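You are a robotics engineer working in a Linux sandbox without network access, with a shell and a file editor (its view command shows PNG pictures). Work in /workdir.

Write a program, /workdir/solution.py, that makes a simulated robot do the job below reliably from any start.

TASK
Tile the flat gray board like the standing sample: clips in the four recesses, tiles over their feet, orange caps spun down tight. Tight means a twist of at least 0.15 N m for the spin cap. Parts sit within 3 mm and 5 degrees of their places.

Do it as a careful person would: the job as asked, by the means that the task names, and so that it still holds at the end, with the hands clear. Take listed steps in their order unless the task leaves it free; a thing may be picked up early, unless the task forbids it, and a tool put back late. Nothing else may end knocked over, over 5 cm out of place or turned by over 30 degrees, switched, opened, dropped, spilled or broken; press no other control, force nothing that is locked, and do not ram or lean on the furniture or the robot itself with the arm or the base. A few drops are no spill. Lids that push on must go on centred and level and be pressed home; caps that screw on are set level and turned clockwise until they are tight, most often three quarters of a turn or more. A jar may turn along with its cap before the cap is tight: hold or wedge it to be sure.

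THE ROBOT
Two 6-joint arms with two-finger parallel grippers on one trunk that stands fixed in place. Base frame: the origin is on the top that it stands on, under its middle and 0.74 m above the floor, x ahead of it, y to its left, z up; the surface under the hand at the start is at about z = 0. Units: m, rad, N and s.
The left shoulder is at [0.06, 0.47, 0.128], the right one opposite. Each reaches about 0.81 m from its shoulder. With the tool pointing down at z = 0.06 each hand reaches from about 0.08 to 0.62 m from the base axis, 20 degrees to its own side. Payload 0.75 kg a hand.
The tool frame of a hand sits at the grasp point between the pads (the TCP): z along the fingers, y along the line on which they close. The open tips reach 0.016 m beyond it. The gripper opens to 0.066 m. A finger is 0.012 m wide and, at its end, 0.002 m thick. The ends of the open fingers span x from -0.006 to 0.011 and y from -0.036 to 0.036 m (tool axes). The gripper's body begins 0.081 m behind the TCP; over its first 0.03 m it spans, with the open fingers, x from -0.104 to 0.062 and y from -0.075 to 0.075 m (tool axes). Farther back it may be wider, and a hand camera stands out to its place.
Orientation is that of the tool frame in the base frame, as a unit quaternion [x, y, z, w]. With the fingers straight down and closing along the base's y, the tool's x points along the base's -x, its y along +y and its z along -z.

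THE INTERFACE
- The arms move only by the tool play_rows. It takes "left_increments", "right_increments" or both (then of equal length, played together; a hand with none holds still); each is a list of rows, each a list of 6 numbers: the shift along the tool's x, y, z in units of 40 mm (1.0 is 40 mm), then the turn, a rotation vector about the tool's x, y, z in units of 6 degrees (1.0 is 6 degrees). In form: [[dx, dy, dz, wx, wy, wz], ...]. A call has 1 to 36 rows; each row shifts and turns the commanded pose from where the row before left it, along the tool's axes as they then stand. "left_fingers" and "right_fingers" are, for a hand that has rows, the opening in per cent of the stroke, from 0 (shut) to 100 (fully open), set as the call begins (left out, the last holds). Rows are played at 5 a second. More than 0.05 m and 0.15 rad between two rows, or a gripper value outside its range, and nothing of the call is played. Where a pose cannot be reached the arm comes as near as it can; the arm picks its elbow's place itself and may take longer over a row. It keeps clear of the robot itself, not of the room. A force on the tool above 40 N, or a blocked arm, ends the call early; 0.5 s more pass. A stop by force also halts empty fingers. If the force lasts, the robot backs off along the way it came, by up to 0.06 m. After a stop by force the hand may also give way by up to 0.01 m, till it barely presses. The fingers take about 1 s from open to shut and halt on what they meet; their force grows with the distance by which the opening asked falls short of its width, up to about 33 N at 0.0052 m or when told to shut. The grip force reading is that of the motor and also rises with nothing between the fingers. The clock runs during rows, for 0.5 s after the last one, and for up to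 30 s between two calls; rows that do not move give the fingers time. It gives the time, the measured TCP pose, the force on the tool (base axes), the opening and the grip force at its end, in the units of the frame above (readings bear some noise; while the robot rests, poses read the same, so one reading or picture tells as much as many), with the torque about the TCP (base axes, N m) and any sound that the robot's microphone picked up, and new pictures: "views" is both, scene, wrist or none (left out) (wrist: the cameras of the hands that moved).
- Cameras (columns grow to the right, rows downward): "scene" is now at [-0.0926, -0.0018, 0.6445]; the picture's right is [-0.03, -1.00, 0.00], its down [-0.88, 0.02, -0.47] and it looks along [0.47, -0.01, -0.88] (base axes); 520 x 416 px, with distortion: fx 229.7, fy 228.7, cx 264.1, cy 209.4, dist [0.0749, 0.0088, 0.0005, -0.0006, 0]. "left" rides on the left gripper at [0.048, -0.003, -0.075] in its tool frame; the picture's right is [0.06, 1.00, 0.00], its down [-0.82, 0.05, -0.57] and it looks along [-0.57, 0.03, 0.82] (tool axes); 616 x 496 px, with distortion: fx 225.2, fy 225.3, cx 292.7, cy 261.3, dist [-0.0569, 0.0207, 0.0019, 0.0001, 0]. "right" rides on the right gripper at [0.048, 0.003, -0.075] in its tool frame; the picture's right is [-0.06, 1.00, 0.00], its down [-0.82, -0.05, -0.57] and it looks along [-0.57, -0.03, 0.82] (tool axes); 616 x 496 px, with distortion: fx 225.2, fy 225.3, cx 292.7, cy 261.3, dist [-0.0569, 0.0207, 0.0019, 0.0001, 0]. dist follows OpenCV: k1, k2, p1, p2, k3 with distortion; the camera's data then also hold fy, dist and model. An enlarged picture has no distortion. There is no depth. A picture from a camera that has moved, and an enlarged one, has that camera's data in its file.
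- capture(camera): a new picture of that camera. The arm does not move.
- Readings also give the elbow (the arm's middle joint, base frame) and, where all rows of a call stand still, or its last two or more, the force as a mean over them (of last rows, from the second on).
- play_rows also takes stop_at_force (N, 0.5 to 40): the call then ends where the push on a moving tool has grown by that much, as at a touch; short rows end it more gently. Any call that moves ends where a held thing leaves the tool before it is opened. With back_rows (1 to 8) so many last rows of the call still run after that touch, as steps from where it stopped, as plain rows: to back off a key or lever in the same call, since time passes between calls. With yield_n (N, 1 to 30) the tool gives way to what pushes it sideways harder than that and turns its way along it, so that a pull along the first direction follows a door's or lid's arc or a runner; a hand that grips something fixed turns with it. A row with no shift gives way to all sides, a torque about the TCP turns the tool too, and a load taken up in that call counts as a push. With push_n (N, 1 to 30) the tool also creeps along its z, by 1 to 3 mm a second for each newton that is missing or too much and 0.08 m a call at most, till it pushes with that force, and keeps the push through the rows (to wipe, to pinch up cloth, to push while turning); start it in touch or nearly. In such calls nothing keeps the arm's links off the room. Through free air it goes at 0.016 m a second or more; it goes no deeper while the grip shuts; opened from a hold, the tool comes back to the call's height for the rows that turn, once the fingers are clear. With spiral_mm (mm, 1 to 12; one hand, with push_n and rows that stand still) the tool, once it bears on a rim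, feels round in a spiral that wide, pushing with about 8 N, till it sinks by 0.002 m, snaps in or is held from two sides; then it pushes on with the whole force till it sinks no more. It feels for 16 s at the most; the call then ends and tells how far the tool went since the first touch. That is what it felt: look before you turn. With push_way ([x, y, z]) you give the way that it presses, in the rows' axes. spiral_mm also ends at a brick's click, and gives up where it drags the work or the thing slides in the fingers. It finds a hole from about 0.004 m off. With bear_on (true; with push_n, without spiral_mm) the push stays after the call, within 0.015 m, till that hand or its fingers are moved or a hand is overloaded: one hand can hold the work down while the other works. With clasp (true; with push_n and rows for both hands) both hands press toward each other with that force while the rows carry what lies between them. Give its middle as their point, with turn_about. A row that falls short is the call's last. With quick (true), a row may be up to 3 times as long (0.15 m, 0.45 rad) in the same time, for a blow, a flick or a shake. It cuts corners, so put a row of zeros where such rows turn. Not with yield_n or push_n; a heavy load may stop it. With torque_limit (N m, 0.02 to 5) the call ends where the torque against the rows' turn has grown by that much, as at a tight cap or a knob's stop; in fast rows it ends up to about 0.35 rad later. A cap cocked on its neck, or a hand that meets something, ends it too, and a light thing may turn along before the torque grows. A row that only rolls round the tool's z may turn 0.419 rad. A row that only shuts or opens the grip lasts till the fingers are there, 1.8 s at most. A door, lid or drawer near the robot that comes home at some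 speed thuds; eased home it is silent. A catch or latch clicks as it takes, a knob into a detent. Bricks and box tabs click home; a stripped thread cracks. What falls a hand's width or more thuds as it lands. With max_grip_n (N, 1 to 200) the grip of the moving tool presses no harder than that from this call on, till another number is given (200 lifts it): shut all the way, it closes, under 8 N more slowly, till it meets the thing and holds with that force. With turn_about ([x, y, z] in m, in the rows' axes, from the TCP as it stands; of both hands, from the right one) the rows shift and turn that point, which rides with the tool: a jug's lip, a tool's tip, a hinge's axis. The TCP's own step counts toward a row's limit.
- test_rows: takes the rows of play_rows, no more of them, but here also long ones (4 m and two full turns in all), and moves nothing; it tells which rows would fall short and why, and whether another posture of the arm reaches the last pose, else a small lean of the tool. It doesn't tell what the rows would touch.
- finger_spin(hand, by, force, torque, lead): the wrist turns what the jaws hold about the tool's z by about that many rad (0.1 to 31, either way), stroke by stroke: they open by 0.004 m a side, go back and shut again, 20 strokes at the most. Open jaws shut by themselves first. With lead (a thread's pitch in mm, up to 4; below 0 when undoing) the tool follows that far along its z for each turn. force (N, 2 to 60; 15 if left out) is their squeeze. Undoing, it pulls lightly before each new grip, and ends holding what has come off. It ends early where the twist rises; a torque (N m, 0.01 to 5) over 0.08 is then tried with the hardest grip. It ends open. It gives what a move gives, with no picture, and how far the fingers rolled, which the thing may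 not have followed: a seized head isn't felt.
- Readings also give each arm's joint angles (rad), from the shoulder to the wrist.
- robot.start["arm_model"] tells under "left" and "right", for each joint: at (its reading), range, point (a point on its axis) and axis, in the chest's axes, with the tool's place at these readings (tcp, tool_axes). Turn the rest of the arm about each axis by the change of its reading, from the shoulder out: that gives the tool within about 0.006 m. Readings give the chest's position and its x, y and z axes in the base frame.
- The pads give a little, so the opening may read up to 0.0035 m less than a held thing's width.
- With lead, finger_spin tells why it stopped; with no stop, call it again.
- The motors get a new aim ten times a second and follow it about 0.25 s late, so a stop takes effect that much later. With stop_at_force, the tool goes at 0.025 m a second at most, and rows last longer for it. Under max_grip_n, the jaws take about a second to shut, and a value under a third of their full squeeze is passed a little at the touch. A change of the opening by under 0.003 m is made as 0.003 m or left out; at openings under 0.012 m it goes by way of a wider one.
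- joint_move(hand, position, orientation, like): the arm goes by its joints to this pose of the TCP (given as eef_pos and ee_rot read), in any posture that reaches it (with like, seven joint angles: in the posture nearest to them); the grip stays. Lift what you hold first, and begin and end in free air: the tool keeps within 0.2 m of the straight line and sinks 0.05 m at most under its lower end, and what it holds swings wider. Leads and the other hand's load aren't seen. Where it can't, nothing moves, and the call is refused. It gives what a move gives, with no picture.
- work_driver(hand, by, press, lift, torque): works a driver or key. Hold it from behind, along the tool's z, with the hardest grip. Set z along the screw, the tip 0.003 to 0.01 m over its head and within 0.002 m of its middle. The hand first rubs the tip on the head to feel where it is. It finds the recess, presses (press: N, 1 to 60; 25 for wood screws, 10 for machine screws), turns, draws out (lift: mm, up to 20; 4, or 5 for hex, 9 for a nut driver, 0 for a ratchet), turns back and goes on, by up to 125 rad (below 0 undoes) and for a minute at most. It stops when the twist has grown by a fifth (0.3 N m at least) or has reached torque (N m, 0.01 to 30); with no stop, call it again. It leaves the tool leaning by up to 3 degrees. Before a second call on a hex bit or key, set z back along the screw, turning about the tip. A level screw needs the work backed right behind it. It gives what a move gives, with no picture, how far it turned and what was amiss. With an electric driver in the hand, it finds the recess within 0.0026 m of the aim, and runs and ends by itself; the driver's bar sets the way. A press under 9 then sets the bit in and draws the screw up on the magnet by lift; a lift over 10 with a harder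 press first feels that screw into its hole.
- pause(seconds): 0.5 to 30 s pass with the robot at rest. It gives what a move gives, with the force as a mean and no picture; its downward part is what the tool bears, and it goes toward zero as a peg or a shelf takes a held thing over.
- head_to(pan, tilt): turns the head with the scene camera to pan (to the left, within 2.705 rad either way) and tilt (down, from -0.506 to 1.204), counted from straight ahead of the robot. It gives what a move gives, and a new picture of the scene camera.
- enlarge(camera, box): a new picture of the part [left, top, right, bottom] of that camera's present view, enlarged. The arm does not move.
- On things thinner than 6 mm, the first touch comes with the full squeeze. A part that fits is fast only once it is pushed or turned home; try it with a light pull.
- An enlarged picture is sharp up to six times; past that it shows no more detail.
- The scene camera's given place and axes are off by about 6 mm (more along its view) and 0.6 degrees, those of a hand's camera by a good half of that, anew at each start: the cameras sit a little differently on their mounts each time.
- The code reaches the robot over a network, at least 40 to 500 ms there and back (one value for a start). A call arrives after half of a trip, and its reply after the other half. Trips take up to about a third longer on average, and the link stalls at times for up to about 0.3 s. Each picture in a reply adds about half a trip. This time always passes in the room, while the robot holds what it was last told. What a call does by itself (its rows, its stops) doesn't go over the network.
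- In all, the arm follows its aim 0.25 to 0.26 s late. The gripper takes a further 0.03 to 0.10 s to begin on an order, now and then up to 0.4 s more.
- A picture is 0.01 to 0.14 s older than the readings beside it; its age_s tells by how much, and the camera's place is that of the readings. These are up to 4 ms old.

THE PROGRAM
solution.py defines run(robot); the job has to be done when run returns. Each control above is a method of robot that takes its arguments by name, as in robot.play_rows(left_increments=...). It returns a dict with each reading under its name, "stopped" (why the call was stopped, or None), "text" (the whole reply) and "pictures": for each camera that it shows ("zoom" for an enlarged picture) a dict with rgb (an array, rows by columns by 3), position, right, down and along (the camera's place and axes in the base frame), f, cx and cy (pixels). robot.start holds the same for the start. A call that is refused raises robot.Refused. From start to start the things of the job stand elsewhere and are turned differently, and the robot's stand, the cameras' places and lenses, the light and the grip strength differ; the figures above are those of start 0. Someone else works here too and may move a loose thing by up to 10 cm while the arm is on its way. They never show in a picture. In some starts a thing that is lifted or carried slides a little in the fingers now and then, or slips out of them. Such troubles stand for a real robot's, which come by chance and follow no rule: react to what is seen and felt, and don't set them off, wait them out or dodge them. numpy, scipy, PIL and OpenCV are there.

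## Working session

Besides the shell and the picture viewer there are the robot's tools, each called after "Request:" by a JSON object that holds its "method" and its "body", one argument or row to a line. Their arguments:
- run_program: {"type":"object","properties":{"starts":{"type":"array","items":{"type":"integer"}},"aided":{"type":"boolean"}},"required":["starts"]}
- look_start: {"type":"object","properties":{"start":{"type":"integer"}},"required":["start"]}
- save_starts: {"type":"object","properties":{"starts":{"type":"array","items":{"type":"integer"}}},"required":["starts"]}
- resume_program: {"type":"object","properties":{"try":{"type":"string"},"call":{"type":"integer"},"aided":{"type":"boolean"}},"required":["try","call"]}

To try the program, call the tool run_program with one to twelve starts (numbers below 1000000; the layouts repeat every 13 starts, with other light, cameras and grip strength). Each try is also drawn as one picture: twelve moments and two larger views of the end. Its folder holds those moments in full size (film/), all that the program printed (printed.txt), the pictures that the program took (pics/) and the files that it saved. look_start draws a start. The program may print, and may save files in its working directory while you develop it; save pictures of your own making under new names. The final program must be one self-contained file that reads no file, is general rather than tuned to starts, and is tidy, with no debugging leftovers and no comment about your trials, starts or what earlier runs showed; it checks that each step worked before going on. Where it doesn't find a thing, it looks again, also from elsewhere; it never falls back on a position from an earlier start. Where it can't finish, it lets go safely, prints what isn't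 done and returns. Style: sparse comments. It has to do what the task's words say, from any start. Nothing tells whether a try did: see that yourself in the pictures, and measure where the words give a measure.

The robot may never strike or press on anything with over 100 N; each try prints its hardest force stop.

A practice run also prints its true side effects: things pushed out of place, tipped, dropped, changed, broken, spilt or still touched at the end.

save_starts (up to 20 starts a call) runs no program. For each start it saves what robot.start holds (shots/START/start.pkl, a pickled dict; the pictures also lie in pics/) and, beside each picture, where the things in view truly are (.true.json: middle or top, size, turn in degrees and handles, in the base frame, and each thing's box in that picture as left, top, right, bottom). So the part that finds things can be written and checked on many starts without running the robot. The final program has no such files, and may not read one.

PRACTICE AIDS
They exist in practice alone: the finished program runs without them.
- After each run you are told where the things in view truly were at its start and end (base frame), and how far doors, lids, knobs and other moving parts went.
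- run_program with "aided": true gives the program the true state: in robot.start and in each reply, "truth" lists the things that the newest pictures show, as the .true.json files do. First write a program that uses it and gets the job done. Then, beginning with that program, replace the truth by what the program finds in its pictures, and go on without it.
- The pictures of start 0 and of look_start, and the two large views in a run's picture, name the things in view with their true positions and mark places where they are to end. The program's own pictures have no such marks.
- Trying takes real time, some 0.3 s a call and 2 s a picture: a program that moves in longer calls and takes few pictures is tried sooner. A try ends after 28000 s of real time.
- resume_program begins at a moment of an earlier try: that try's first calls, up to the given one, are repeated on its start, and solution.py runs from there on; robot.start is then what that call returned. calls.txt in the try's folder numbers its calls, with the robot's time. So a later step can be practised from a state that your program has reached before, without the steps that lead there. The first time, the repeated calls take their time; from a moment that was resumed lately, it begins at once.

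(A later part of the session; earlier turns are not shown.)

```bash
cd /workdir && cat dev/p3.py dev/p4.py
```

```text
# ---------------------------------------------------------------- keeping clear

TIP = shift(3 * MM, 0, 16 * MM)
ROLL_AXIS = np.array([0, 0, TIP[2, 3]])
OPEN = 66 * MM


def block(T, x, y, z, radius=0.0):
    """An obstacle: a box with these bounds in the frame T, grown sideways by a radius."""
    bounds = np.array([x, y, z], float)
    return inv(T @ pose(p=bounds.mean(1))), np.ptp(bounds, axis=1) / 2, radius, apply(T, box(*bounds.ravel()))[:, 2].max()


def blocks_of(kind, T):
    if kind == 'cap':
        return [block(T, (0, 0), (0, 0), (0, 5 * MM), 18 * MM), block(T, (0, 0), (0, 0), (0, CAP_H), 14 * MM)]
    return [block(T, *zip(s.min(0), s.max(0))) for s in solids(kind)]


def stacked(blocks, above=-1.0):
    return [np.array(column) for column in zip(*(b for b in blocks if b[3] > above))]


def gaps_to(blocks, P):
    frames, half, radius, _ = blocks
    Q = abs(P @ frames[:, :3, :3].transpose(0, 2, 1) + frames[:, None, :3, 3]) - half[:, None]
    Q = np.maximum(Q, 0)
    return np.hypot(np.maximum(np.hypot(Q[..., 0], Q[..., 1]) - radius[:, None], 0), Q[..., 2]).min(1)


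def clearance(blocks, P):
    return gaps_to(blocks, P).min()


def lattice(low, high, step):
    """Points on the faces of a box."""
    axes = [np.linspace(a, b, int(np.ceil(abs(b - a) / step)) + 1) for a, b in zip(low, high)]
    P = np.array(list(itertools.product(*axes)))
    return P[(np.isclose(P, low) | np.isclose(P, high)).any(1)]


FINGER = np.vstack([lattice((-2 - 0.42 * h, 0, 16 - h), (9 + 0.15 * h, 2 + 0.62 * h, 16 - h), 5 + h / 6)
                    for h in (0, 4, 8, 13, 19, 26, 34, 44, 58)]) * MM
BODY = np.vstack([lattice((-104, -75, -131), (62, 75, -81), 26), box(30, 62, -22, 22, -60, -60),
                  ring(50, -170, 8), ring(50, -220, 8)]) * MM


def finger_points(width):
    P = FINGER + [0, width / 2, 0]
    return np.vstack([P, P * [1, -1, 1]])


def part_points(kind):
    if kind == 'cap':
        return np.vstack(solids(kind) + [ring(9 * MM, 0, 8)])
    return np.vstack([lattice(s.min(0), s.max(0), 10 * MM) for s in solids(kind)])


def body_clear(blocks, tool):
    P = apply(tool, BODY)
    return min(clearance(blocks, P), P[:, 2].min()) > 12 * MM


def hand_clear(blocks, tool, width, margin):
    return clearance(blocks, apply(tool, finger_points(width))) > margin and body_clear(blocks, tool)


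# ---------------------------------------------------------------- the arms

UPPER_ARM, FOREARM, HAND, ELBOW_SET = np.hypot(0.0595, 0.3), 0.3, 0.1997, np.arctan2(0.0595, 0.3)
LOWEST = np.array([-2.9, -1.7, ELBOW_SET + 0.36, -2.9, 0.25, -2.85])
HIGHEST = np.array([2.9, 1.15, 2.56, 2.9, 2.1, 2.85])
FRICTION = np.array([0.002, 0.011, 0.007, 0.002, 0.003, 0.002])
SLACK = np.array([0.001, 0.008, 0.004, 0.002, 0.002, 0.002])
EASE = np.array([0.003, 0.0015, 0.012, 0.015, 0.015, 0.05])


def forward(q):
    """The tool's pose in the shoulder's frame at these joint angles."""
    return (pose(rz(q[0]) @ ry(q[1])) @ pose(ry(q[2]), (0.0595, 0, 0.3))
            @ pose(rz(q[3]) @ ry(q[4]) @ rz(q[5]), (0, 0, FOREARM)) @ shift(z=HAND))


def joints(T):
    x, y, z = T[:3, 3] - HAND * T[:3, 2]
    bend = np.arccos(np.clip((x * x + y * y + z * z - UPPER_ARM ** 2 - FOREARM ** 2) / (2 * UPPER_ARM * FOREARM), -1, 1))
    swing = np.arctan2(y, x)
    lift = np.arctan2(np.hypot(x, y), z) - np.arctan2(FOREARM * np.sin(bend), UPPER_ARM + FOREARM * np.cos(bend))
    M = (rz(swing) @ ry(lift + bend)).T @ T[:3, :3]
    return np.array([swing, lift - ELBOW_SET, bend + ELBOW_SET, np.arctan2(M[1, 2], M[0, 2]),
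                     np.arccos(np.clip(M[2, 2], -1, 1)), np.arctan2(M[2, 1], -M[2, 0])])


def between(A, B, step, turn=0.12):
    """Poses on the straight way from A to B, without A."""
    v = rotvec(A[:3, :3].T @ B[:3, :3])
    count = int(max(1, np.ceil(np.linalg.norm(B[:3, 3] - A[:3, 3]) / step), np.ceil(np.linalg.norm(v) / turn)))
    return [pose(A[:3, :3] @ rot(v * k), A[:3, 3] + (B[:3, 3] - A[:3, 3]) * k) for k in np.arange(1, count + 1) / count]


def hand_at(x, y, z, yaw, lean=0.0):
    """The tool's pose with its fingertips at a point, leaning about the line on which they close."""
    return flat(x, y, z + 6 * MM * abs(np.sin(lean)), yaw) @ DOWN @ pose(ry(lean)) @ inv(TIP)


class Arm:
    """One arm, with a model that turns what its motors read into true poses in the board's frame."""

    SPREAD = np.repeat([8 * MM, 0.015, 0.025, 0.06, 1.5 * MM, 0.007], 3)

    def __init__(self, robot, hand):
        self.robot, self.hand = robot, hand
        self.mounting = shift(0.06, 0.47 * SIDE[hand], 0.128)
        self.shoulder = self.mounting
        self.errors, self.sightings = np.zeros(18), []
        self.gains, self.held, self.opening, self.shunned = 1.0, None, OPEN, []
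        self.note(robot.start)
        self.aim, self.sag, self.adrift = self.q, np.zeros(6), False
        self.lens = View(robot.start['pictures'][hand])
        self.mount = inv(self.mounting @ forward(self.q)) @ self.lens.T

    def note(self, reply):
        R = Rotation.from_quat(reply[self.hand + '_ee_rot']).as_matrix()
        self.q = joints(inv(self.mounting) @ pose(R, reply[self.hand + '_eef_pos']))
        self.width, self.force = reply[self.hand + '_gripper_width'], np.array(reply[self.hand + '_ft_force'])
        self.twist = reply[self.hand + '_torque'][2]
        self.reply = reply

    def ask(self, control, **arguments):
        try:
            self.note(control(**arguments))
        except self.robot.Refused as refusal:
            raise Trouble(f'the robot refused a move: {refusal}') from None
        return self.reply

    def model(self, q, errors):
        return self.shoulder @ nudge(errors[:6]) @ forward(q + errors[6:12]) @ nudge(errors[12:])

    @property
    def tool(self):
        return self.model(self.q, self.errors)

    def joints_for(self, T):
        e = self.errors
        return joints(inv(self.shoulder @ nudge(e[:6])) @ T @ inv(nudge(e[12:]))) - e[6:12]

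    def reaches(self, T, spare=0.0):
        q = self.joints_for(T)
        return (q > LOWEST + spare).all() and (q < HIGHEST - spare).all()

    def upright(self, spot, roll):
        """The pose with the fingers straight down on a spot and the wrist's last joint at this angle."""
        T = shift(*spot[:3, 3]) @ DOWN @ shift(*-ROLL_AXIS)
        return T @ flat(0, 0, 0, roll - self.joints_for(T)[5])

    def learn(self, fit):
        """Refits the model, given where the board appeared to be in a view taken with this hand."""
        self.sightings.append((self.q, inv(fit.T) @ self.tool))

        def residuals(x):
            errors = x * self.SPREAD
            return np.concatenate([x] + [unnudge(inv(seen) @ self.model(q, errors)) / np.repeat([0.3 * MM, 0.1 * DEG], 3)
                                         for q, seen in self.sightings])
        self.errors = least_squares(residuals, self.errors / self.SPREAD).x * self.SPREAD

    def play(self, aims, turn=0.145, **options):
        """Sends the motors through these joint angles; tells whether a stop that was asked for ended it."""
        poses = [forward(self.aim)]
        for q in aims:
            poses += between(poses[-1], forward(q), 45 * MM, turn)
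        rows = [(unnudge(inv(A) @ B) / np.repeat([40 * MM, 6 * DEG], 3)).tolist() for A, B in zip(poses, poses[1:])]
        for first in range(0, len(rows), 36):
            reply = self.ask(self.robot.play_rows, **options, **{self.hand + '_increments': rows[first:first + 36],
                                                                 self.hand + '_fingers': 100 * self.opening / OPEN})
            if reply['stopped'] or 'out of reach' in reply['text']:
                self.aim, self.adrift = self.q, True
                if 'torque_limit' in options and 'torque' in (reply['stopped'] or ''):
                    return True
                raise Trouble(reply['stopped'] or f'a place is out of the {self.hand} arm\'s reach')
        self.aim = aims[-1]
        if not self.touching:
            self.sag = np.clip(self.sag, self.aim - self.q - FRICTION, self.aim - self.q + FRICTION)
        return False

    def anchor(self):
        """After a stop the motors' aim is known only roughly; in free air this sets it anew."""
        if self.adrift:
            self.aim, T = self.q, self.mounting @ forward(self.q)
            self.sag, self.adrift = np.zeros(6), False
            with contextlib.suppress(Trouble):
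                self.ask(self.robot.joint_move, hand=self.hand, position=T[:3, 3].tolist(),
                         orientation=Rotation.from_matrix(T[:3, :3]).as_quat().tolist())

    @property
    def touching(self):
        return self.force[2] > 4.5

    def led(self, lead, step):
        """The lead that the soft joints need to make this step, given the one that they have."""
        return np.clip(lead + step, np.minimum(self.sag - FRICTION, lead), np.maximum(self.sag + FRICTION, lead))

    def follow(self, poses):
        lead, aims = self.aim - self.q, []
        for before, goal in itertools.pairwise([self.q] + [self.joints_for(T) for T in poses]):
            if abs(goal - before).max() > 1 or goal[2] < ELBOW_SET + 0.1:
                raise Trouble(f'the {self.hand} arm cannot go that way')
            lead = self.led(lead, 3 * (goal - before))
            aims.append(goal + lead)
        self.play(aims)

    def glide(self, T, step=15 * MM, within=np.inf):
        for _ in range(3):
            self.follow(between(self.tool, T, step))
            if np.linalg.norm(self.miss(T)[0]) < within:
                break

    def miss(self, T, point=TIP[:3, 3]):
        """How far a point of the tool is from where the pose T would have it, and by what turn."""
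        return apply(self.tool, point) - apply(T, point), rotvec(self.tool[:3, :3] @ T[:3, :3].T)

    def trim(self, move, turn, point):
        """Takes out a small miss, mostly with the light joints, since the shoulder sticks."""
        weights = 1 / np.r_[0.3 * MM, 0.3 * MM, 0.6 * MM, 0.8 * DEG, 0.8 * DEG, 0.15 * DEG]
        J = np.column_stack([np.concatenate(self.miss(self.model(self.q - d, self.errors), point))
                             for d in np.eye(6) * 1e-4]) / 1e-4 * weights[:, None]
        step = -np.linalg.solve(J.T @ J + np.diag(EASE ** -2), J.T @ (np.r_[move, turn] * weights))
        step = np.clip(step, -0.03, 0.03) * (abs(step) > 0.0015)
        lead = self.aim - self.q
        if not step[1] and not self.touching:
            lead[1] = self.sag[1]
        self.play([self.q + lead + step + np.sign(step) * SLACK * (step * (lead - self.sag) < 0)])

    def settle(self, T, near, high, point=TIP[:3, 3], tries=7):
        """Trims the pose till a point of the tool is near enough, sideways and in height."""
        limits = np.r_[np.broadcast_to(near, 2), high]
        for left in range(tries, -1, -1):
            move, turn = self.miss(T, point)
            good = (abs(move) < limits).all() and (abs(turn) < np.array([1.2, 1.2, 0.5]) * DEG).all()
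            if good or not left:
                return good
            if abs(move[2]) > high + 3 * MM or abs(turn[:2]).max() > 1.5 * DEG:
                self.glide(T, 8 * MM)
            else:
                self.trim(move * (abs(move) > limits * [0.5, 0.5, 1]), turn, point)

    def sink(self, T, point, tries=6):
        """Goes straight down to a pose or till it touches; gives the height that was left."""
        for left in range(tries, -1, -1):
            move, turn = self.miss(T, point)
            if move[2] < 0.6 * MM or self.touching or not left:
                return move[2]
            if move[2] > 3.5 * MM and left > tries - 3:
                self.glide(up(T, min(move[2] / 5, 2 * MM)), 6 * MM)
            else:
                self.trim(move * (abs(move) > 0.4 * MM), turn, point)

    def fingers(self, opening, **options):
        self.opening = opening
        self.play([self.aim] * 2, **options)

    def view(self, around=None):
        """A picture from the hand's camera; enlarged to hold the points `around`, if given."""
        if around is None:
            self.play([self.aim], views='wrist')
            picture = self.reply['pictures'][self.hand]
        else:
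            picture = enlarged(self.robot, self.hand, self.lens.moved(self.tool @ self.mount), around, 130)
        view = View(picture, self.gains).moved(self.tool @ self.mount)
        return view.without([apply(self.tool, s) for s in finger_solids(self.width)], int(view.f[0] / 75))


def enlarged(robot, camera, wide, P, least):
    uv = wide.project(P)
    size = np.minimum(wide.size * max((np.ptp(uv, axis=0) / wide.size).max(), least / wide.size[0]), wide.size)
    corner = np.clip((uv.min(0) + uv.max(0) - size) / 2, 0, wide.size - size)
    return robot.enlarge(camera=camera, box=np.r_[corner, corner + size].astype(int).tolist())['pictures']['zoom']


def route(arm, goal, blocks):
    """Poses that take the hand to the goal, swinging round the shoulder; None if no way is clear."""
    def polar(T):
        T = inv(arm.shoulder) @ T
        x, y, z = T[:3, 3] - HAND * T[:3, 2]
        swing, yaw = np.arctan2(y, x), yaw_of(T)
        return np.r_[swing, np.hypot(x, y), z, wrap(yaw - swing), rotvec(DOWN[:3, :3] @ rz(-yaw) @ T[:3, :3])]

    def placed(c):
        R = rz(c[0] + c[3]) @ DOWN[:3, :3] @ rot(c[4:])
        return arm.shoulder @ pose(R, (c[1] * np.cos(c[0]), c[1] * np.sin(c[0]), c[2])) @ shift(z=HAND)

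    def leg(a, b):
        d = b - a
        count = int(np.ceil(max(np.linalg.norm([d[0] * max(a[1], b[1]), d[1], d[2]]) / 0.026,
                                (abs(d[0] + d[3]) + np.linalg.norm(d[4:])) / 0.125, 1e-6)))
        return [placed(a + d * k / count) for k in range(1, count + 1)]
    points = np.vstack([finger_points(arm.opening), BODY] + ([arm.held.points()] if arm.held else []))
    first, last = polar(arm.tool), polar(goal)
    margin = min(12 * MM, *(0.7 * clearance(blocks, apply(T, points)) for T in (arm.tool, goal)))
    ways = [[first, last]]
    for rise, limits in itertools.product((0, 0.04, 0.1), ((0, 0.6), (0, 0.5), (0.28, 0.43), (0.3, 0.36), (0.25, 0.28))):
        top = max(first[2], last[2]) + rise
        via = [np.r_[c[0], min(np.clip(c[1], *limits), np.sqrt(0.585 ** 2 - top ** 2)), top, c[3:]] for c in (first, last)]
        ways += [[first, via[0], via[1], last], [first, via[0], np.r_[via[0][:3], via[1][3:]], via[1], last],
                 [first, via[0], np.r_[via[1][:3], via[0][3:]], via[1], last]]
    for way in ways:
        poses = [T for a, b in itertools.pairwise(way) for T in leg(a, b)]
        if all(clearance(blocks, apply(T, points)) > margin and (arm.reaches(T, -0.1) or apart(T, goal) < 0.02)
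               for T in poses):
            return poses
    return None


# ---------------------------------------------------------------- the workplace

CARRY, TILE_TOP = 72 * MM, BOARD_TOP + TILE_H
BOARD = box(-0.115, 0.115, -0.14, 0.14, 0.002, BOARD_TOP)
BARE = lattice((-0.1, -0.045, BOARD_TOP), (0.1, 0.045, BOARD_TOP), 7 * MM)
SAMPLE = shift(0.2625, 0, 0.1194) @ pose(ry(-60 * DEG))
STAND = np.vstack([apply(SAMPLE, box(-0.11, 0.25, -0.15, 0.15, 0, 0)), box(0.205, 0.36, -0.15, 0.15, 0, 0.025)])


class Part:
    def __init__(self, kind, T):
        self.kind, self.T = kind, T
        self.done, self.in_hand = None, None

    def points(self):
        return apply(self.in_hand, part_points(self.kind))

    def hulls(self):
        return [apply(self.T, s) for s in solids(self.kind)]

    @property
    def tipped(self):
        return tilt_of(self.T) > 45 * DEG

    @property
    def on_board(self):
        return (abs(apply(self.T, part_points(self.kind))[:, :2]) < (0.105, 0.125)).all(1).any()


def surroundings(kind, T):
    P = corners(kind)
    return apply(T, box(*np.column_stack([P.min(0) - 0.012, P.max(0) + 0.012]).ravel()))


class Workplace:
    """Both arms, the cameras and what is known about the things on the bench."""

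    def __init__(self, robot):
        self.robot, self.parts = robot, []
        self.arms = [Arm(robot, hand) for hand in SIDE]
        self.base, self.scene_fix, self.gains = np.eye(4), np.eye(4), 1.0
        self.fixtures, self.bench, self.picture, self.wanted = [], None, None, set()

    def robot_blocks(self):
        shoulders = [arm.shoulder @ shift(*arm.errors[:2]) for arm in self.arms]
        trunk = self.base @ shift(*np.mean([arm.errors[:2] for arm in self.arms], 0))
        return [block(trunk, (0, 0), (0, 0), (0, 0.03), 0.054),
                *(block(trunk, (-0.1, -0.2 * z), (0, 0), (z, z + 0.05), 0.03) for z in np.arange(0, 0.4, 0.05)),
                *(block(T, (-0.1, 0), (0, 0), (-0.13, -0.108), 0.108) for T in shoulders),
                *(block(T, (0, 0), (0, 0), (-0.13, 0.04), 0.07) for T in shoulders)]

    def blocks(self, but=None, above=-1.0):
        loose = [b for p in self.parts if p.in_hand is None and p is not but for b in blocks_of(p.kind, p.T)]
        return stacked(self.robot_blocks() + self.fixtures + loose, above)

    def travel(self, arm, goal):
        for other in self.arms:
            if other is not arm:
                self.park(other)
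        self.drive(arm, goal)

    def drive(self, arm, goal):
        arm.anchor()
        poses = route(arm, goal, self.blocks())
        if poses is None:
            raise Trouble(f'no clear way for the {arm.hand} hand')
        arm.follow(poses + poses[-1:])

    def park(self, arm):
        goal = arm.shoulder @ flat(0, 0, 0, 0.15 * SIDE[arm.hand]) @ shift(0.25, 0, 0.09) @ DOWN
        if apart(arm.tool, goal) > 0.04:
            self.drive(arm, goal)

    def park_both(self):
        for arm in sorted(self.arms, key=lambda a: -a.tool[2, 3]):
            self.park(arm)

    def turn_head(self, pan):
        self.picture = self.robot.head_to(pan=pan, tilt=1.05)['pictures']['scene']
        return self.scene_view(self.picture)

    def scene_view(self, picture):
        view = View(picture, self.gains)
        view.T = self.scene_fix @ view.T
        return view

    def scene_zoom(self, P):
        return self.scene_view(enlarged(self.robot, 'scene', self.scene_view(self.picture), P, 90))

    def locate_board(self):
        """Finds the board, and from here on keeps every place in its frame."""
        self.park_both()
        for pan in (0, 0.4, -0.4):
            wide = self.turn_head(pan)
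            fit = find_board(wide, Plan(0.05, 0.6, -0.45, 0.45), 28)
            if fit and fit.share > 0.6:
                break
        else:
            raise Trouble('the board is not to be seen')
        close = self.scene_zoom(apply(fit.T, box(-0.12, 0.12, -0.14, 0.14, 0, 0.02)))
        level = flat(*fit.T[:2, 3], 0, yaw_of(fit.T))
        fit = Fit([close], rim_marks, fit.T, doubt(15, (1, 1, 10)), (3, 2))
        fit = Fit([close], board_marks, pose(level[:3, :3], fit.T[:3, 3]), doubt((30, 30, 10), (0.5, 0.5, 5)), (3, 2, 1.5))
        self.scene_fix = inv(fit.T)
        self.gains = self.balance(self.scene_view(self.picture))
        self.adopt(inv(flat(*fit.T[:2, 3], 0, yaw_of(fit.T))))

    def adopt(self, base):
        self.base = base
        for arm in self.arms:
            arm.shoulder = self.base @ arm.mounting
        here, (x, y) = np.eye(4), base[:2, 3]
        self.bench = Plan(x - 0.12, x + 0.78, y - 0.76, y + 0.76, 2.5 * MM)
        self.fixtures = [
            block(here, (-0.115, 0.115), (-0.14, 0.14), (0, BOARD_TOP)),
            *(block(here, (-0.115, 0.115), (0.122 * s, 0.14 * s), (0, RAIL_TOP)) for s in (1, -1)),
            *(block(shift(0.103 * r, 0.132 * s), (0, 0), (0, 0), (0, 0.025), 0.006) for r in (1, -1) for s in (1, -1)),
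            block(here, (0.195, 0.37), (-0.155, 0.155), (0, 0.03)),
            block(SAMPLE, (-0.115, 0.23), (-0.15, 0.15), (-0.12, 0.002)),
            *(block(SAMPLE, (x, x), (y, y), (0, 0.031), 0.015) for x, y in RECESSES)]

    @staticmethod
    def balance(view):
        colour = np.median(view.colour_at(BARE), 0)
        return BOARD_COLOUR / colour * colour.mean() / BOARD_COLOUR.mean()

    def read_sample(self, x, y):
        """The kind of tile that the sample has at a place; the outer rows are long tiles."""
        view = self.scene_view(self.picture)
        colour, board = (np.median(view.colour_at(P), 0) for P in (
            apply(SAMPLE, lattice((x - 0.01, y - 0.04, 0), (x + 0.01, y + 0.04, 0), 5 * MM)), BARE))
        hue = cv2.cvtColor(colour[None, None] / 255, cv2.COLOR_RGB2HSV)[0, 0, 0]
        LOG('sample', x, y, colour, board, hue)
        if x:
            return 'white' if colour.mean() > 0.9 * board.mean() else 'grey'
        return min(('red', 'yellow', 'green'), key=lambda kind: abs(wrap(hue - TINTS[kind][0], 360)))

    def head_views(self):
        self.park_both()
        wide, corner = self.scene_view(self.picture), self.base[:2, 3]
        region = lattice((corner[0] - 0.02, corner[1] - 0.68, 0), (corner[0] + 0.72, corner[1] + 0.64, 0), 0.04)
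        uv, size = np.clip(wide.project(region), 0, wide.size), wide.size / 3.2
        starts = [np.linspace(a, b - s, int(np.ceil((b - a - s) / (0.9 * s))) + 1)
                  for a, b, s in zip(uv.min(0), uv.max(0), size)]
        boxes = [np.r_[c, c + size].astype(int).tolist() for c in np.array(list(itertools.product(*starts)))]
        return [self.scene_view(self.robot.enlarge(camera='scene', box=b)['pictures']['zoom']) for b in boxes]

    def hand_views(self, arm):
        views = []
        for swing, radius in itertools.product((0.3, -0.3, -0.85, -1.4), (0.25, 0.45)):
            goal = arm.shoulder @ flat(0, 0, 0, swing * SIDE[arm.hand]) @ shift(radius, 0, 0.06) @ DOWN
            if arm.reaches(goal, 0.1) and hand_clear(self.blocks(), goal, OPEN, 20 * MM):
                self.travel(arm, goal)
                views.append(arm.view())
        return views

    def look_over(self, spot):
        """Brings a hand's camera to face a spot from up to three sides, and yields the arm at each."""
        def lookouts(arm):
            toward, blocks = np.arctan2(*(spot - arm.shoulder)[1::-1, 3]), self.blocks()
            sides = (next((T for back, lean in itertools.product((0.05, 0, 0.1, 0.15), (0, -15, 15, -30))
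                           for T in [flat(*spot[:2, 3], 0, toward + turn * DEG) @ hand_at(-back, 0, 0.115, 0, lean * DEG)]
                           if arm.reaches(T, 0.1) and hand_clear(blocks, T, OPEN, 15 * MM)), None)
                     for turn in (-65, 0, 65, 120, -120, 30, -30))
            return arm, [T for T in sides if T is not None][:3]
        arm, goals = max(map(lookouts, sorted(self.arms, key=lambda a: apart(a.shoulder, spot))), key=lambda l: len(l[1]))
        arm.opening = OPEN
        for goal in goals:
            self.travel(arm, goal)
            yield arm

    def lacks(self, kind):
        return sum(p.kind == kind for p in self.parts) < STOCK[kind]

    def unexplained(self, views, kind):
        """The views without the sample, the known parts of this kind and what stands in front of a tile."""
        known = [p for p in self.parts if p.kind == kind or (kind in TILE_LENGTH and p.kind not in TILE_LENGTH)]
        return [view.without([STAND] + [hull for p in known for hull in p.hulls()]) for view in views]

    def search(self, views):
        """Notes the parts, not known yet, that these views show upright on the bench."""
        for kind in filter(self.lacks, STOCK):
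            known = [p.T for p in self.parts if p.kind == kind]
            for T in find_parts([view.without([BOARD]) for view in self.unexplained(views, kind)], kind, self.bench):
                if self.lacks(kind) and not Part(kind, T).on_board and not any(same_spot(kind, S, T) for S in known):
                    self.parts.append(Part(kind, T))
                    LOG('found', kind, T[:3, 3] * 1000, round(yaw_of(T) / DEG))

    def hunt(self, views):
        """Takes a close look wherever these views show the colour of a part that is missing."""
        for kind in filter(self.lacks, sorted(self.wanted)):
            size = TILE_LENGTH.get(kind, 0.04) / 2 + 0.045
            seen = traces(self.unexplained(views, kind), kind, self.bench, 0.02)
            for spot in self.bench.peaks(*seen, 0.2 if kind in TILE_LENGTH else 0.1, size / 2, 5):
                if self.lacks(kind):
                    LOG('trace', kind, spot[:2, 3] * 1000)
                    x, y = spot[:2, 3]
                    region = (x - size, x + size, y - size, y + size)
                    close = self.unexplained([arm.view(box(*region, 0, 0.04)) for arm in self.look_over(spot)], kind)
                    KEEP(close, kind, region)
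                    T = find_fallen(close, kind, Plan(*region)) if close else None
                    if T is not None and all(apart(p.T, T) > 12 * MM for p in self.parts if p.kind == kind):
                        self.parts.append(Part(kind, T))
                        TRUTH(self, None, kind, T)
        self.search(views)

    def find_missing(self):
        if any(map(self.lacks, self.wanted)):
            self.hunt(self.head_views())

    def calibrate(self, arm):
        """Learns where the arm's camera sits and how its readings err, from views of its fingers and the board."""
        fit = Fit([arm.lens.moved(arm.mount)], finger_marks(self.robot.start[arm.hand + '_gripper_width']), np.eye(4),
                  doubt(3, 0.4, arm.mount[:3, 3]), (9, 7, 5, 3, 2, 1, 1))
        arm.mount = inv(fit.T) @ arm.mount
        toward = np.arctan2(*-arm.shoulder[1::-1, 3])
        for back, aside, height, turn, lean in ((0.08, 0, 0.12, 0, 0), (0.06, 0.07, 0.09, -55, 0), (0.06, -0.07, 0.09, 55, 0),
                                                (0.15, 0, 0.08, 0, 12), (0.03, -0.04, 0.09, 125, 0),
                                                (0.03, 0.04, 0.09, -125, 0), (0.07, 0, 0.075, 0, -8)):
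            poses = (flat(0, 0, height, toward) @ flat(-back - more, aside, 0, turn * DEG) @ DOWN @ pose(ry(-lean * DEG))
                     for more in np.arange(0, 0.15, 0.02))
            goal = next((T for T in poses if arm.reaches(T, 0.12) and hand_clear(self.blocks(), T, OPEN, 15 * MM)), None)
            if goal is None:
                continue
            self.travel(arm, goal)
            view = arm.view()
            fit = Fit([view], rim_marks, np.eye(4), doubt(4, 1), (8, 6, 4, 2))
            if not arm.sightings or fit.share < 0.85:
                fit = find_board(view, Plan(-0.16, 0.16, -0.18, 0.18, 3 * MM), 12, (-8, -4, 0, 4, 8)) or fit
            fit = Fit([view], board_marks, fit.T, doubt(5, 2), (2, 1.5, 1, 1))
            LOG(arm.hand, 'board', unnudge(fit.T) * U, round(fit.share, 2), fit.count)
            if fit.share > 0.85 and fit.count > 300:
                arm.learn(fit)
                if len(arm.sightings) == 1:
                    arm.gains = self.balance(view.moved(arm.tool @ arm.mount))
        if len(arm.sightings) < 4:
            raise Trouble(f'the {arm.hand} camera did not make out the board')

    def sight(self, arm, part, prior, reaches, marks=None, tries=(), least=0.6):
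        """Fits a part, lying or held, in a close picture, if need be from other first guesses; None if it is not there."""
        T = part.T if part.in_hand is None else arm.tool @ part.in_hand
        marks = marks or marks_of(part.kind, not part.tipped)
        others = [hull for p in self.parts if p is not part and p.in_hand is None
                  and p.kind not in TILE_LENGTH and T[2, 3] < p.T[2, 3] + 0.02 for hull in p.hulls()]
        view = arm.view(surroundings(part.kind, T))
        view = view.without(others + [BOARD] * bool(T[2, 3] < 5 * MM and tilt_of(T) < 3 * DEG))
        fit = Fit([view], marks, T, prior, reaches)
        if fit.share < 0.8:
            fit = max([fit] + [Fit([view], marks, T @ other, prior, reaches) for other in tries], key=lambda f: f.count * f.share)
        colour, seen = overlap(view, part.kind, fit.T)
        LOG('sight', part.kind, part.in_hand is not None, unnudge(inv(T) @ fit.T) * U, 'share %.2f n %d colour %.2f seen %.2f' % (fit.share, fit.count, colour, seen), view=view, fit=fit)
        tinted = colour > 0.2 or part.kind in TILE_LENGTH or part.in_hand is not None
        return fit if fit.share > least and fit.count > 15 and tinted else None
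```

```bash
cd /workdir && cat dev/p5.py; sed -n 1,270p dev/p6.py
```

```text
# ---------------------------------------------------------------- taking hold

PEEK, SLANT = 32 * MM, 35 * DEG
LEANS = (0, 7, -7, 14, -14, 22, -22, 32, -32)
Grip = collections.namedtuple('Grip', 'T opening cost final')


def lowest(kind, T):
    return corners(kind, T)[:, 2].min()


def hover(kind, place, hand):
    """The tool's pose that has a part at carrying height over a place; higher for a tile that may droop."""
    return up(place @ hand, max(CARRY - lowest(kind, place), 15 * MM) + (kind in TILE_LENGTH) * abs((hand @ TIP)[1, 3]) / 3)


def grips_of(kind):
    """Ways to hold a part, in its frame; `final` ones can also fit it to the board."""
    if kind == 'clip':
        holds = [(0, 22, yaw, gap, (yaw % 180 == 0) * 3 + (gap < 30), yaw % 180 != 0)
                 for yaw in (90, -90, 0, 180) for gap in (40, 22)]
    elif kind == 'cap':
        holds = [(0, 10, yaw, gap, gap < 45, True) for yaw in range(0, 360, 30) for gap in (50, 38)]
    else:
        holds = [(2 * k / TILE_LENGTH[kind], 2.5, yaw, 66, 2.5 * k * k, abs(k) < 2)
                 for yaw in (90, -90) for k in (0, 1, -1, 2, -2)]
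    centred = shift(TIP[0, 3] * (kind == 'cap'))
    return [Grip(hand_at(0, y * MM, z * MM, yaw * DEG, lean * DEG) @ centred, gap * MM, cost + abs(lean) / 6,
                 final and abs(lean) < 30) for y, z, yaw, gap, cost, final in holds for lean in LEANS]


def righting_grips(kind, T):
    """Grips across a part that has tipped over, with the hand leaning toward its top end."""
    middle, heading = apply(T, (0, 0, 17 * MM)), np.arctan2(T[1, 2], T[0, 2])
    sides = range(0, 360, 45) if tilt_of(T) > 150 * DEG else (0, 15, -15)
    depth, gaps = (7, (50, 42)) if kind == 'cap' else (4, (30, 20))
    return [Grip(inv(T) @ flat(*middle, heading + side * DEG) @ pose(ry(lean * DEG)) @ hand_at(0, 0, -depth * MM, yaw),
                 gap * MM, (SLANT / DEG - lean) / 3 + abs(side) / 5 * (len(sides) == 3) + (gap < gaps[0]), False)
            for side in sides for lean in (35, 28, 20, 10, 0) for yaw in (0, np.pi) for gap in gaps]


def at_rest(kind, hand):
    """A held part on level ground, as nearly upright as the hand can lean."""
    back = -hand[:3, 2]
    axis = np.cross(back, (0, 0, 1))
    T = pose(rot(axis / (np.linalg.norm(axis) + 1e-9) * max(np.arccos(np.clip(back[2], -1, 1)) - SLANT, 0)))
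    return up(T, -lowest(kind, T))


def turns(kind, T, step=180):
    return [T @ flat(0, 0, 0, a * DEG) for a in range(0, 360, 30 if kind == 'cap' else step)]


def effort(arm, kind, place, grip, blocks, peek):
    """How awkward it is to hold a part at a place by this grip; None where it cannot be done."""
    low, high = place @ grip.T, hover(kind, place, grip.T)
    if not (arm.reaches(high) and arm.reaches(low) and (not peek or arm.reaches(drawn_back(high, peek)))):
        return None
    room = min(clearance(blocks, apply(T, finger_points(grip.opening))) for T in (low, up(low, 0.02)))
    if room < 2.5 * MM or not all(body_clear(blocks, T) for T in (low, high)):
        return None
    q = arm.joints_for(high)
    return grip.cost / 2 + 0.1 * q[5] ** 2 + 5 * max(0.75 - q[2], 0) + max(7 - room / MM, 0) / 2


def drawn_back(tool, distance):
    """The tool's pose moved level, away from its camera's side."""
    return shift(*-distance * tool[:2, 0] / np.linalg.norm(tool[:2, 0])) @ tool


class Planner(Workplace):
    """Chooses hands and grips, and spots where a part can change hands."""

    def holds_on(self, part):
        tipped = part.tipped and part.kind not in TILE_LENGTH
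        return [(arm, grip) for arm in self.arms
                for grip in (righting_grips(part.kind, part.T) if tipped else grips_of(part.kind))]

    def options(self, part, places, among, peek=0.0):
        """The ways to hold a part at any of these places, easiest first: (cost, arm, grip, place)."""
        blocks = self.blocks(part, lowest(part.kind, places[0]) + 4 * MM)
        near = [arm for arm in self.arms if apart(arm.shoulder, places[0]) < 0.75]
        found = [(effort(arm, part.kind, T, grip, blocks, peek), arm, grip, T) for arm, grip in among for T in places
                 if arm in near and not any(abs(T @ grip.T - failed).max() < 0.1 and apart(T @ grip.T, failed) < 6 * MM
                                            for failed in arm.shunned)]
        return sorted((f for f in found if f[0] is not None), key=lambda f: f[0])

    def spots(self, part):
        """Places where a part can be set down, on the bench or on what is built so far, and the room round them."""
        tiled = sum(p.kind in TILE_LENGTH for p in self.parts if p.done) == 4
        z, half_x = (TILE_TOP, 0.085) if tiled else (BOARD_TOP, 0.112)
        holes = [] if part.kind in TILE_LENGTH else [block(shift(x, y), (-0.019, 0.019), (-0.013, 0.013), (0, 0.017))
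                                                      for x, y in RECESSES]
        levels = {h: [np.concatenate(c) for c in zip(self.blocks(part, h + MM), *([stacked(holes)] if holes else []))]
                  for h in (0.0, z)}
        points = part_points(part.kind)
        for x, y in itertools.product(np.arange(-0.26, 0.1, 0.02), np.arange(-0.36, 0.37, 0.02)):
            height = z if abs(x) < 0.115 and abs(y) < 0.14 else 0.0
            for T in turns(part.kind, shift(x, y, height), 30)[:1 if part.kind == 'cap' else 6]:
                P = apply(T, points)
                if not height or (abs(P[:, 0]).max() < half_x and abs(P[:, 1]).max() < 0.118):
                    room = clearance(levels[height], P)
                    if room > 10 * MM:
                        yield T, room

    def direct(self, part, goal):
        """The easiest way to take a part to the goal in one grip: (cost, arm, grip, place), or None."""
        takes = self.options(part, [part.T], [h for h in self.holds_on(part) if h[1].final])
        taking = {id(grip): cost for cost, _, grip, _ in takes}
        puts = self.options(part, turns(part.kind, goal), [t[1:3] for t in takes], PEEK * (part.kind == 'cap'))
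        return min(((cost + taking[id(grip)], arm, grip, T) for cost, arm, grip, T in puts), key=lambda p: p[0], default=None)

    def relay(self, part, goal):
        """The same for a move to a spot from which another grip leads to the goal."""
        holds = self.holds_on(part)
        takes = self.options(part, [part.T], holds)
        puts = self.options(part, turns(part.kind, goal), [h for h in holds if h[1].final], PEEK * (part.kind == 'cap'))
        taking, putting = ({id(grip): cost for cost, _, grip, _ in ways[::-1]} for ways in (takes, puts))
        first, second = (list({id(way[2]): way[1:3] for way in ways}.values())[:8] for ways in (takes, puts))
        if not first or not second:
            return None
        spots = [(5 * (apart(T, part.T) + apart(T, goal)) + max(30 - room / MM, 0) / 15, T) for T, room in self.spots(part)
                 if all(min(apart(arm.shoulder, T) for arm, _ in hands) < 0.6 for hands in (first, second))]
        ways = []
        for detour, T in sorted(spots, key=lambda s: s[0]):
            laid = self.options(part, turns(part.kind, T), first)
            again = laid and self.options(part, turns(part.kind, T), second)
            if again:
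                onward = detour + min(cost + putting[id(grip)] for cost, _, grip, _ in again)
                ways.append(min(((c + taking[id(g)] + onward, a, g, P) for c, a, g, P in laid), key=lambda w: w[0]))
                if len(ways) == 15:
                    break
        return min(ways, key=lambda w: w[0], default=None)

    def way_out(self, part):
        """For a tile that the fingers cannot get round: (cost, arm, fingertips on its top, a place with more room)."""
        points = part_points(part.kind)
        blocks = self.blocks(part, lowest(part.kind, part.T) + 2 * MM)
        presses = [(arm, Grip(hand_at(0, 0, TILE_H, yaw * DEG, lean * DEG), 0, abs(lean) / 6, False))
                   for arm in self.arms for yaw in range(0, 360, 45) for lean in LEANS]
        presses = [way[1:3] for way in self.options(part, [part.T], presses)[:6]]
        holds = self.holds_on(part)
        least = np.minimum(gaps_to(blocks, apply(up(part.T, -3 * MM), points)) / 3, 3 * MM)  # nil for what it rests on
        for distance in (0.025, 0.05, 0.08, 0.12):
            ways = []
            for x, y, _ in ring(distance, 0, 12):
                path = between(part.T, shift(x, y) @ part.T, 8 * MM)
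                if all((gaps_to(blocks, apply(T, points)) >= least).all() for T in path):
                    pressed, takes = (self.options(part, path[-1:], among) for among in (presses, holds))
                    if pressed and takes:
                        ways.append((pressed[0][0] + takes[0][0], *pressed[0][1:]))
            if ways:
                return min(ways, key=lambda w: w[0])
        return None


# ---------------------------------------------------------------- moving parts

GRIP_WIDTH = {'clip': (0.4 * MM, 13 * MM), 'cap': (20 * MM, 31 * MM)}


class Handler(Planner):
    """Picks parts up and sets them down, checking each step."""

    def lose(self, part, how):
        self.parts.remove(part)
        raise Trouble(f'a {part.kind} part {how}')

    def holds(self, arm, part):
        low, high = GRIP_WIDTH.get(part.kind, (53 * MM, 60 * MM))
        return low < arm.width < high

    def approach(self, arm, part, grip):
        """Brings the open fingers to just above a part, looking where it is on the way down."""
        def look(move, turn, reaches):
            level = np.kron(np.eye(2), part.T[:3, :3])
            fit = self.sight(arm, part, level.T @ doubt(move, turn) @ level, reaches, least=0.45 if part.tipped else 0.6)
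            part.T = (fit or self.lose(part, 'is no longer in its place')).T
        arm.opening = grip.opening or OPEN
        arm.shunned.append(part.T @ grip.T)
        self.travel(arm, hover(part.kind, part.T, grip.T))
        look((5, 5, 2), (0.5, 0.5, 8), (6, 4, 2.5, 1.5, 1, 1))
        top = corners(part.kind, part.T)[:, 2].max()
        arm.glide(up(part.T @ grip.T, min(top - (part.T @ grip.T @ TIP)[2, 3], 0.03) + 10 * MM))
        look((2, 2, 1), (0.5, 0.5, 2), (3, 2, 1.5, 1, 1))

    def grasp(self, arm, part, grip):
        arm.glide(up(part.T @ grip.T, 2 * MM))
        arm.settle(part.T @ grip.T, 1.2 * MM, 1.5 * MM)
        ST(arm, part.T @ grip.T, 'grasp')
        arm.fingers(0)
        if not self.holds(arm, part):
            self.lose(part, 'got away from the fingers')
        part.in_hand, arm.held = inv(arm.tool) @ part.T, part
        part.in_hand[1, 3] = inv(grip.T)[1, 3]

    def pick(self, arm, part, grip):
        self.approach(arm, part, grip)
        self.grasp(arm, part, grip)
        arm.glide(hover(part.kind, part.T, grip.T), within=6 * MM)
        self.check_hold(arm)
        arm.shunned.pop()

    def check_hold(self, arm):
        """Measures anew how the part sits in the fingers."""
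        part = arm.held
        turn = (2, 2, 0.1) if part.kind == 'cap' else (2.5, 0.4, 1)
        pads = inv(part.in_hand) @ TIP @ shift(z=-5 * MM)
        slips = [pads @ pose(ry(a * DEG), (0, 0, z * MM)) @ inv(pads) for a in (0, 7, -7, 15, -15, 25, -25) for z in (0, 5)]
        prior = doubt(2, turn, pads[:3, 3])
        fit = self.holds(arm, part) and self.sight(arm, part, prior, (4, 2.5, 1.5, 1, 1), tries=slips, least=0.45)
        if fit:
            part.in_hand = inv(arm.tool) @ fit.T
        elif not (part.tipped and self.holds(arm, part)):
            raise Trouble(f'a {part.kind} part slipped')

    def lengthwise(self, kind, T):
        """Refines a tile's place along its length by both its ends, as the head sees them."""
        view = self.scene_zoom(apply(T, box(-0.04, 0.04, -0.135, 0.135, 0, 0.01)))
        fit = Fit([view], end_marks(kind), T, doubt((0.01, 3, 0.01), 0.01), (4, 2.5, 1.5, 1.5))
        LOG('lengthwise', unnudge(inv(T) @ fit.T) * U, 'y %.2f' % (fit.T[1, 3] * 1000), 'share %.2f n %d' % (fit.share, fit.count), view=view, fit=fit)
        return fit.T if fit.count > 34 else T

    def carry(self, arm, place, height):
        """Takes the held part to this height over a place."""
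        self.travel(arm, hover(arm.held.kind, place, inv(arm.held.in_hand)))
        arm.glide(up(place @ inv(arm.held.in_hand), height))
        self.check_hold(arm)

    def align(self, arm, place, near, high=3 * MM):
        in_hand = arm.held.in_hand
        arm.settle(place @ inv(in_hand), near, high, in_hand[:3, 3])
        ST(arm, place @ inv(in_hand), 'aligned', in_hand[:3, 3])
        if apart(arm.tool @ in_hand, place) > 3 * MM:
            raise Trouble(f'the {arm.hand} hand cannot line a part up')

    def sink(self, arm, place):
        in_hand = arm.held.in_hand
        gap = arm.sink(place @ inv(in_hand), in_hand[:3, 3])
        ST(arm, place @ inv(in_hand), 'sunk', in_hand[:3, 3])
        return gap

    def release(self, arm, opening):
        part = arm.held
        part.T = arm.tool @ part.in_hand
        arm.fingers(opening)
        part.in_hand = arm.held = None
        arm.glide(up(arm.tool, CARRY - part.T[2, 3]), within=8 * MM)

    def set_down(self, arm, place, opening):
        part = arm.held
        self.travel(arm, hover(part.kind, place, inv(part.in_hand)))
        with contextlib.suppress(Trouble):
            self.check_hold(arm)
        arm.glide(up(place @ inv(part.in_hand), 12 * MM))
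        self.sink(arm, place)
        self.release(arm, opening)
        part.T = lying(part.T, place[2, 3])

    def drag(self, arm, part, press, place):
        """Draws a part along by pressing the shut fingers on its top."""
        self.approach(arm, part, press)
        start = part.T @ press.T
        arm.fingers(0)
        arm.sink(up(start, -MM), TIP[:3, 3])
        ST(arm, start, 'on top')
        goal = shift(*(place - part.T)[:2, 3]) @ start
        lead = arm.aim - arm.joints_for(arm.tool)
        arm.play([lead + arm.joints_for(up(T, -7 * MM)) for T in [start] + between(start, goal, 4 * MM)])
        ST(arm, goal, 'dragged')
        arm.glide(up(arm.tool, CARRY), within=8 * MM)
        self.parts.remove(part)

    def put_aside(self, arm):
        """Sets the held part down beside the board; one that was tipped over is left to drop onto its foot."""
        part = arm.held
        arm.glide(up(arm.tool, CARRY - lowest(part.kind, arm.tool @ part.in_hand)), within=8 * MM)
        grip = Grip(inv(part.in_hand), min(arm.width + 20 * MM, OPEN), 0, False)
        rest, tipped = at_rest(part.kind, grip.T), part.tipped
        spots = sorted((s for s in self.spots(part) if not s[0][2, 3]), key=lambda s: apart(s[0], arm.tool) - 8 * min(s[1], 0.04))
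        ways = (way for T, _ in spots
                for way in self.options(part, [P @ rest for P in turns(part.kind, T)], [(arm, grip)]) if way[0] < 3)
        place = next((way[3] for way in ways), part.T)
        LOG('aside', part.kind, place[:3, 3] * 1000, 'tilt', round(tilt_of(place) / DEG))
        self.set_down(arm, place, grip.opening)
        if tipped or tilt_of(place) > 3 * DEG:
            self.parts.remove(part)

    def clear_away(self, parts):
        """Moves one of these parts onto the open bench, or draws a tile to where the fingers get round it."""
        tiles = sorted((p for p in parts if p.kind in TILE_LENGTH), key=lambda p: -p.T[2, 3])
        for part in tiles or parts:
            for _, arm, grip, _ in self.options(part, [part.T], self.holds_on(part)):
                LOG('clear', part.kind, part.T[:3, 3] * 1000, 'tilt', round(tilt_of(part.T) / DEG), arm.hand, 'tool tilt', 180 - round(tilt_of(part.T @ grip.T) / DEG))
                self.pick(arm, part, grip)
                return self.put_aside(arm)
        for part in tiles:
            way = self.way_out(part)
            if way:
                LOG('drag', part.kind, part.T[:3, 3] * 1000, way[3][:3, 3] * 1000)
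                return self.drag(way[1], part, *way[2:])
        raise Trouble(f'no hand can get at a {(tiles or parts)[0].kind} part')

    def loose(self, kind):
        """The parts of a kind that are still to be used; if none is known, the hands look over the bench too."""
        for arm in self.arms:
            if all(p.done for p in self.parts if p.kind == kind):
                self.hunt(self.hand_views(arm))
        parts = [p for p in self.parts if p.kind == kind and not p.done]
        if not parts:
            raise Trouble(f'a {kind} part is not to be found')
        return parts

    def fetch(self, kind, goal):
        """Ends with a part of this kind in a hand that can fit it at the goal."""
        for hop in range(6):
            loose = sorted(self.loose(kind), key=lambda p: apart(p.T, goal))
            upright = [p for p in loose if not p.tipped]
            direct = sorted(((way, p) for p in upright for way in [self.direct(p, goal)] if way), key=lambda m: m[0][0])
            relays = ((way, p) for p in upright for way in [self.relay(p, goal)] if way)
            easy = [m for m in direct if m[0][0] < 6 or hop > 1]
            way, part = next(itertools.chain(easy, relays, direct), (None, None))
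            if way is None:
                self.clear_away([p for p in loose if p.tipped] or loose)
                self.find_missing()
                continue
            _, arm, grip, place = way
            LOG('fetch', kind, part.T[:3, 3] * 1000, arm.hand, 'direct' if any(way is m[0] for m in direct) else 'relay', place[:3, 3] * 1000, 'lean %.0f' % (np.arcsin(grip.T[2, 0]) / DEG), 'y %.0f' % ((grip.T @ TIP)[1, 3] * 1000), 'cost %.1f' % way[0])
            self.pick(arm, part, grip)
            if any(way is m[0] for m in direct):
                return arm, part, grip, place
            self.set_down(arm, place, grip.opening)
        raise Trouble(f'no {kind} part can be brought to its place')


# ---------------------------------------------------------------- the job

FLOOR = BOARD_TOP - RECESS_DEPTH
STEM_TOP, THREAD_START, PITCH, STROKE = FLOOR + CLIP_H, 38 * MM, 3 * MM, 4.8
TIGHT, FIRM = 0.15, 0.29  # N m; the second leaves room for the wrist's own friction in the reading
CAP_OPENING, ROLL = 40 * MM, np.eye(6)[5]
Step = collections.namedtuple('Step', 'layer action kind x y')
SEARCH = np.array([(0, 0), (0, 0), (1, 0), (-1, 0), (0, 1), (0, -1), (0, 0)]) * 0.9 * MM


class Job(Handler):
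    """The steps of the job, their order and what to do when one goes wrong."""

    def __init__(self, robot):
        super().__init__(robot)
        self.steps, self.faults, self.mended = [], [], 0

    def seat_clip(self, kind, x, y):
        arm, part, grip, place = self.fetch(kind, shift(x + 0.3 * MM * np.sign(x), y, FLOOR + 0.6 * MM))
        self.carry(arm, place, 10 * MM)
        for dx, dy in SEARCH:
            self.align(arm, shift(dx, dy, 6.5 * MM) @ place, 0.6 * MM)
            if self.sink(arm, shift(dx, dy) @ place) < 1.3 * MM:
                break
            self.check_hold(arm)
        self.release(arm, grip.opening)
        part.T = place
        fit = self.sight(arm, part, doubt(2, (4, 4, 3)), (2.5, 1.5, 1, 1), seated_marks)
        TRUTH(self, arm, part.kind, fit.T if fit else place)
        part.T = (fit or self.lose(part, 'is not where it was put')).T
        if apart(part.T, place) > 2.5 * MM or part.T[2, 3] > FLOOR + 2.4 * MM or tilt_of(part.T) > 3 * DEG:
            raise Trouble('a clip did not sit down in its recess')
        part.T = lying(part.T, FLOOR)
        return part

    def lower_tile(self, arm, grip, place, middle):
        """Lays the held tile at a place, then slides it along its length till its middle is at y = middle."""
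        part = arm.held
        self.align(arm, up(place, 10 * MM), 1.0 * MM)
        self.check_hold(arm)
        part.in_hand = inv(arm.tool) @ self.lengthwise(part.kind, arm.tool @ part.in_hand)
        TRUTH(self, arm, part.kind, arm.tool @ part.in_hand)
        self.align(arm, up(place, 9 * MM), 0.7 * MM)
        self.sink(arm, place)
        place = shift(y=middle - place[1, 3]) @ place
        for left in range(4, -1, -1):
            self.release(arm, OPEN)
            self.measure_tile(arm, part)
            if abs(part.T[1, 3] - middle) < (0.8 if left > 2 else 1.3) * MM and abs(wrap(yaw_of(part.T), np.pi)) < 2 * DEG:
                return
            if left:
                arm.glide(up(part.T @ grip.T, 18 * MM))
                self.grasp(arm, part, grip)
                self.align(arm, place, (0.8 * MM, 0.35 * MM), 2 * MM)
        raise Trouble(f'a {part.kind} tile does not lie true')

    def measure_tile(self, arm, part):
        part.T = lying(part.T, BOARD_TOP)
        marks = tile_marks(part.kind, crowded=abs(part.T[0, 3]) > JOINT_X)
        fit = self.sight(arm, part, doubt((2, 2, 0.3), (0.3, 0.3, 2)), (4, 2.5, 1.5, 1, 1), marks, least=0.35)
        part.T = self.lengthwise(part.kind, lying((fit or self.lose(part, 'is not where it was put')).T, BOARD_TOP))
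        TRUTH(self, arm, part.kind, part.T)

    def lay_half(self, kind, _, y):
        stems = [p.T[0, 3] for p in self.parts if p.kind == 'clip' and p.T[1, 3] * y > 0]
        arm, part, grip, place = self.fetch(kind, shift(np.mean(stems), y, BOARD_TOP))
        entry = STEM_TOP - BOARD_TOP
        self.carry(arm, place, entry + 8 * MM)
        for dx, _ in SEARCH[:4]:
            self.align(arm, shift(dx, 0, entry + 4.5 * MM) @ place, (0.6 * MM, 1.5 * MM))
            if self.sink(arm, shift(dx, 0, entry - 6 * MM) @ place) < 3 * MM:
                break
            self.check_hold(arm)
        else:
            raise Trouble(f'the {kind} tile does not go between the stems')
        self.lower_tile(arm, grip, place, y + 0.4 * MM * np.sign(y))
        return part

    def lay_long(self, kind, x, _):
        side = np.sign(x)
        edge = max(side * p.T[0, 3] for p in self.parts if p.done and p.kind in TILE_LENGTH and abs(p.T[0, 3]) < 0.03)
        arm, part, grip, place = self.fetch(kind, shift(x + side * (edge + 11 * MM), 0, BOARD_TOP))
        self.carry(arm, place, 14 * MM)
        self.lower_tile(arm, grip, place, 0)
        self.close_joint(part)
        return part

    def creep(self, tile):
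        """How far a long tile lies outward of its place, as the head sees it with the hands out of the way."""
```

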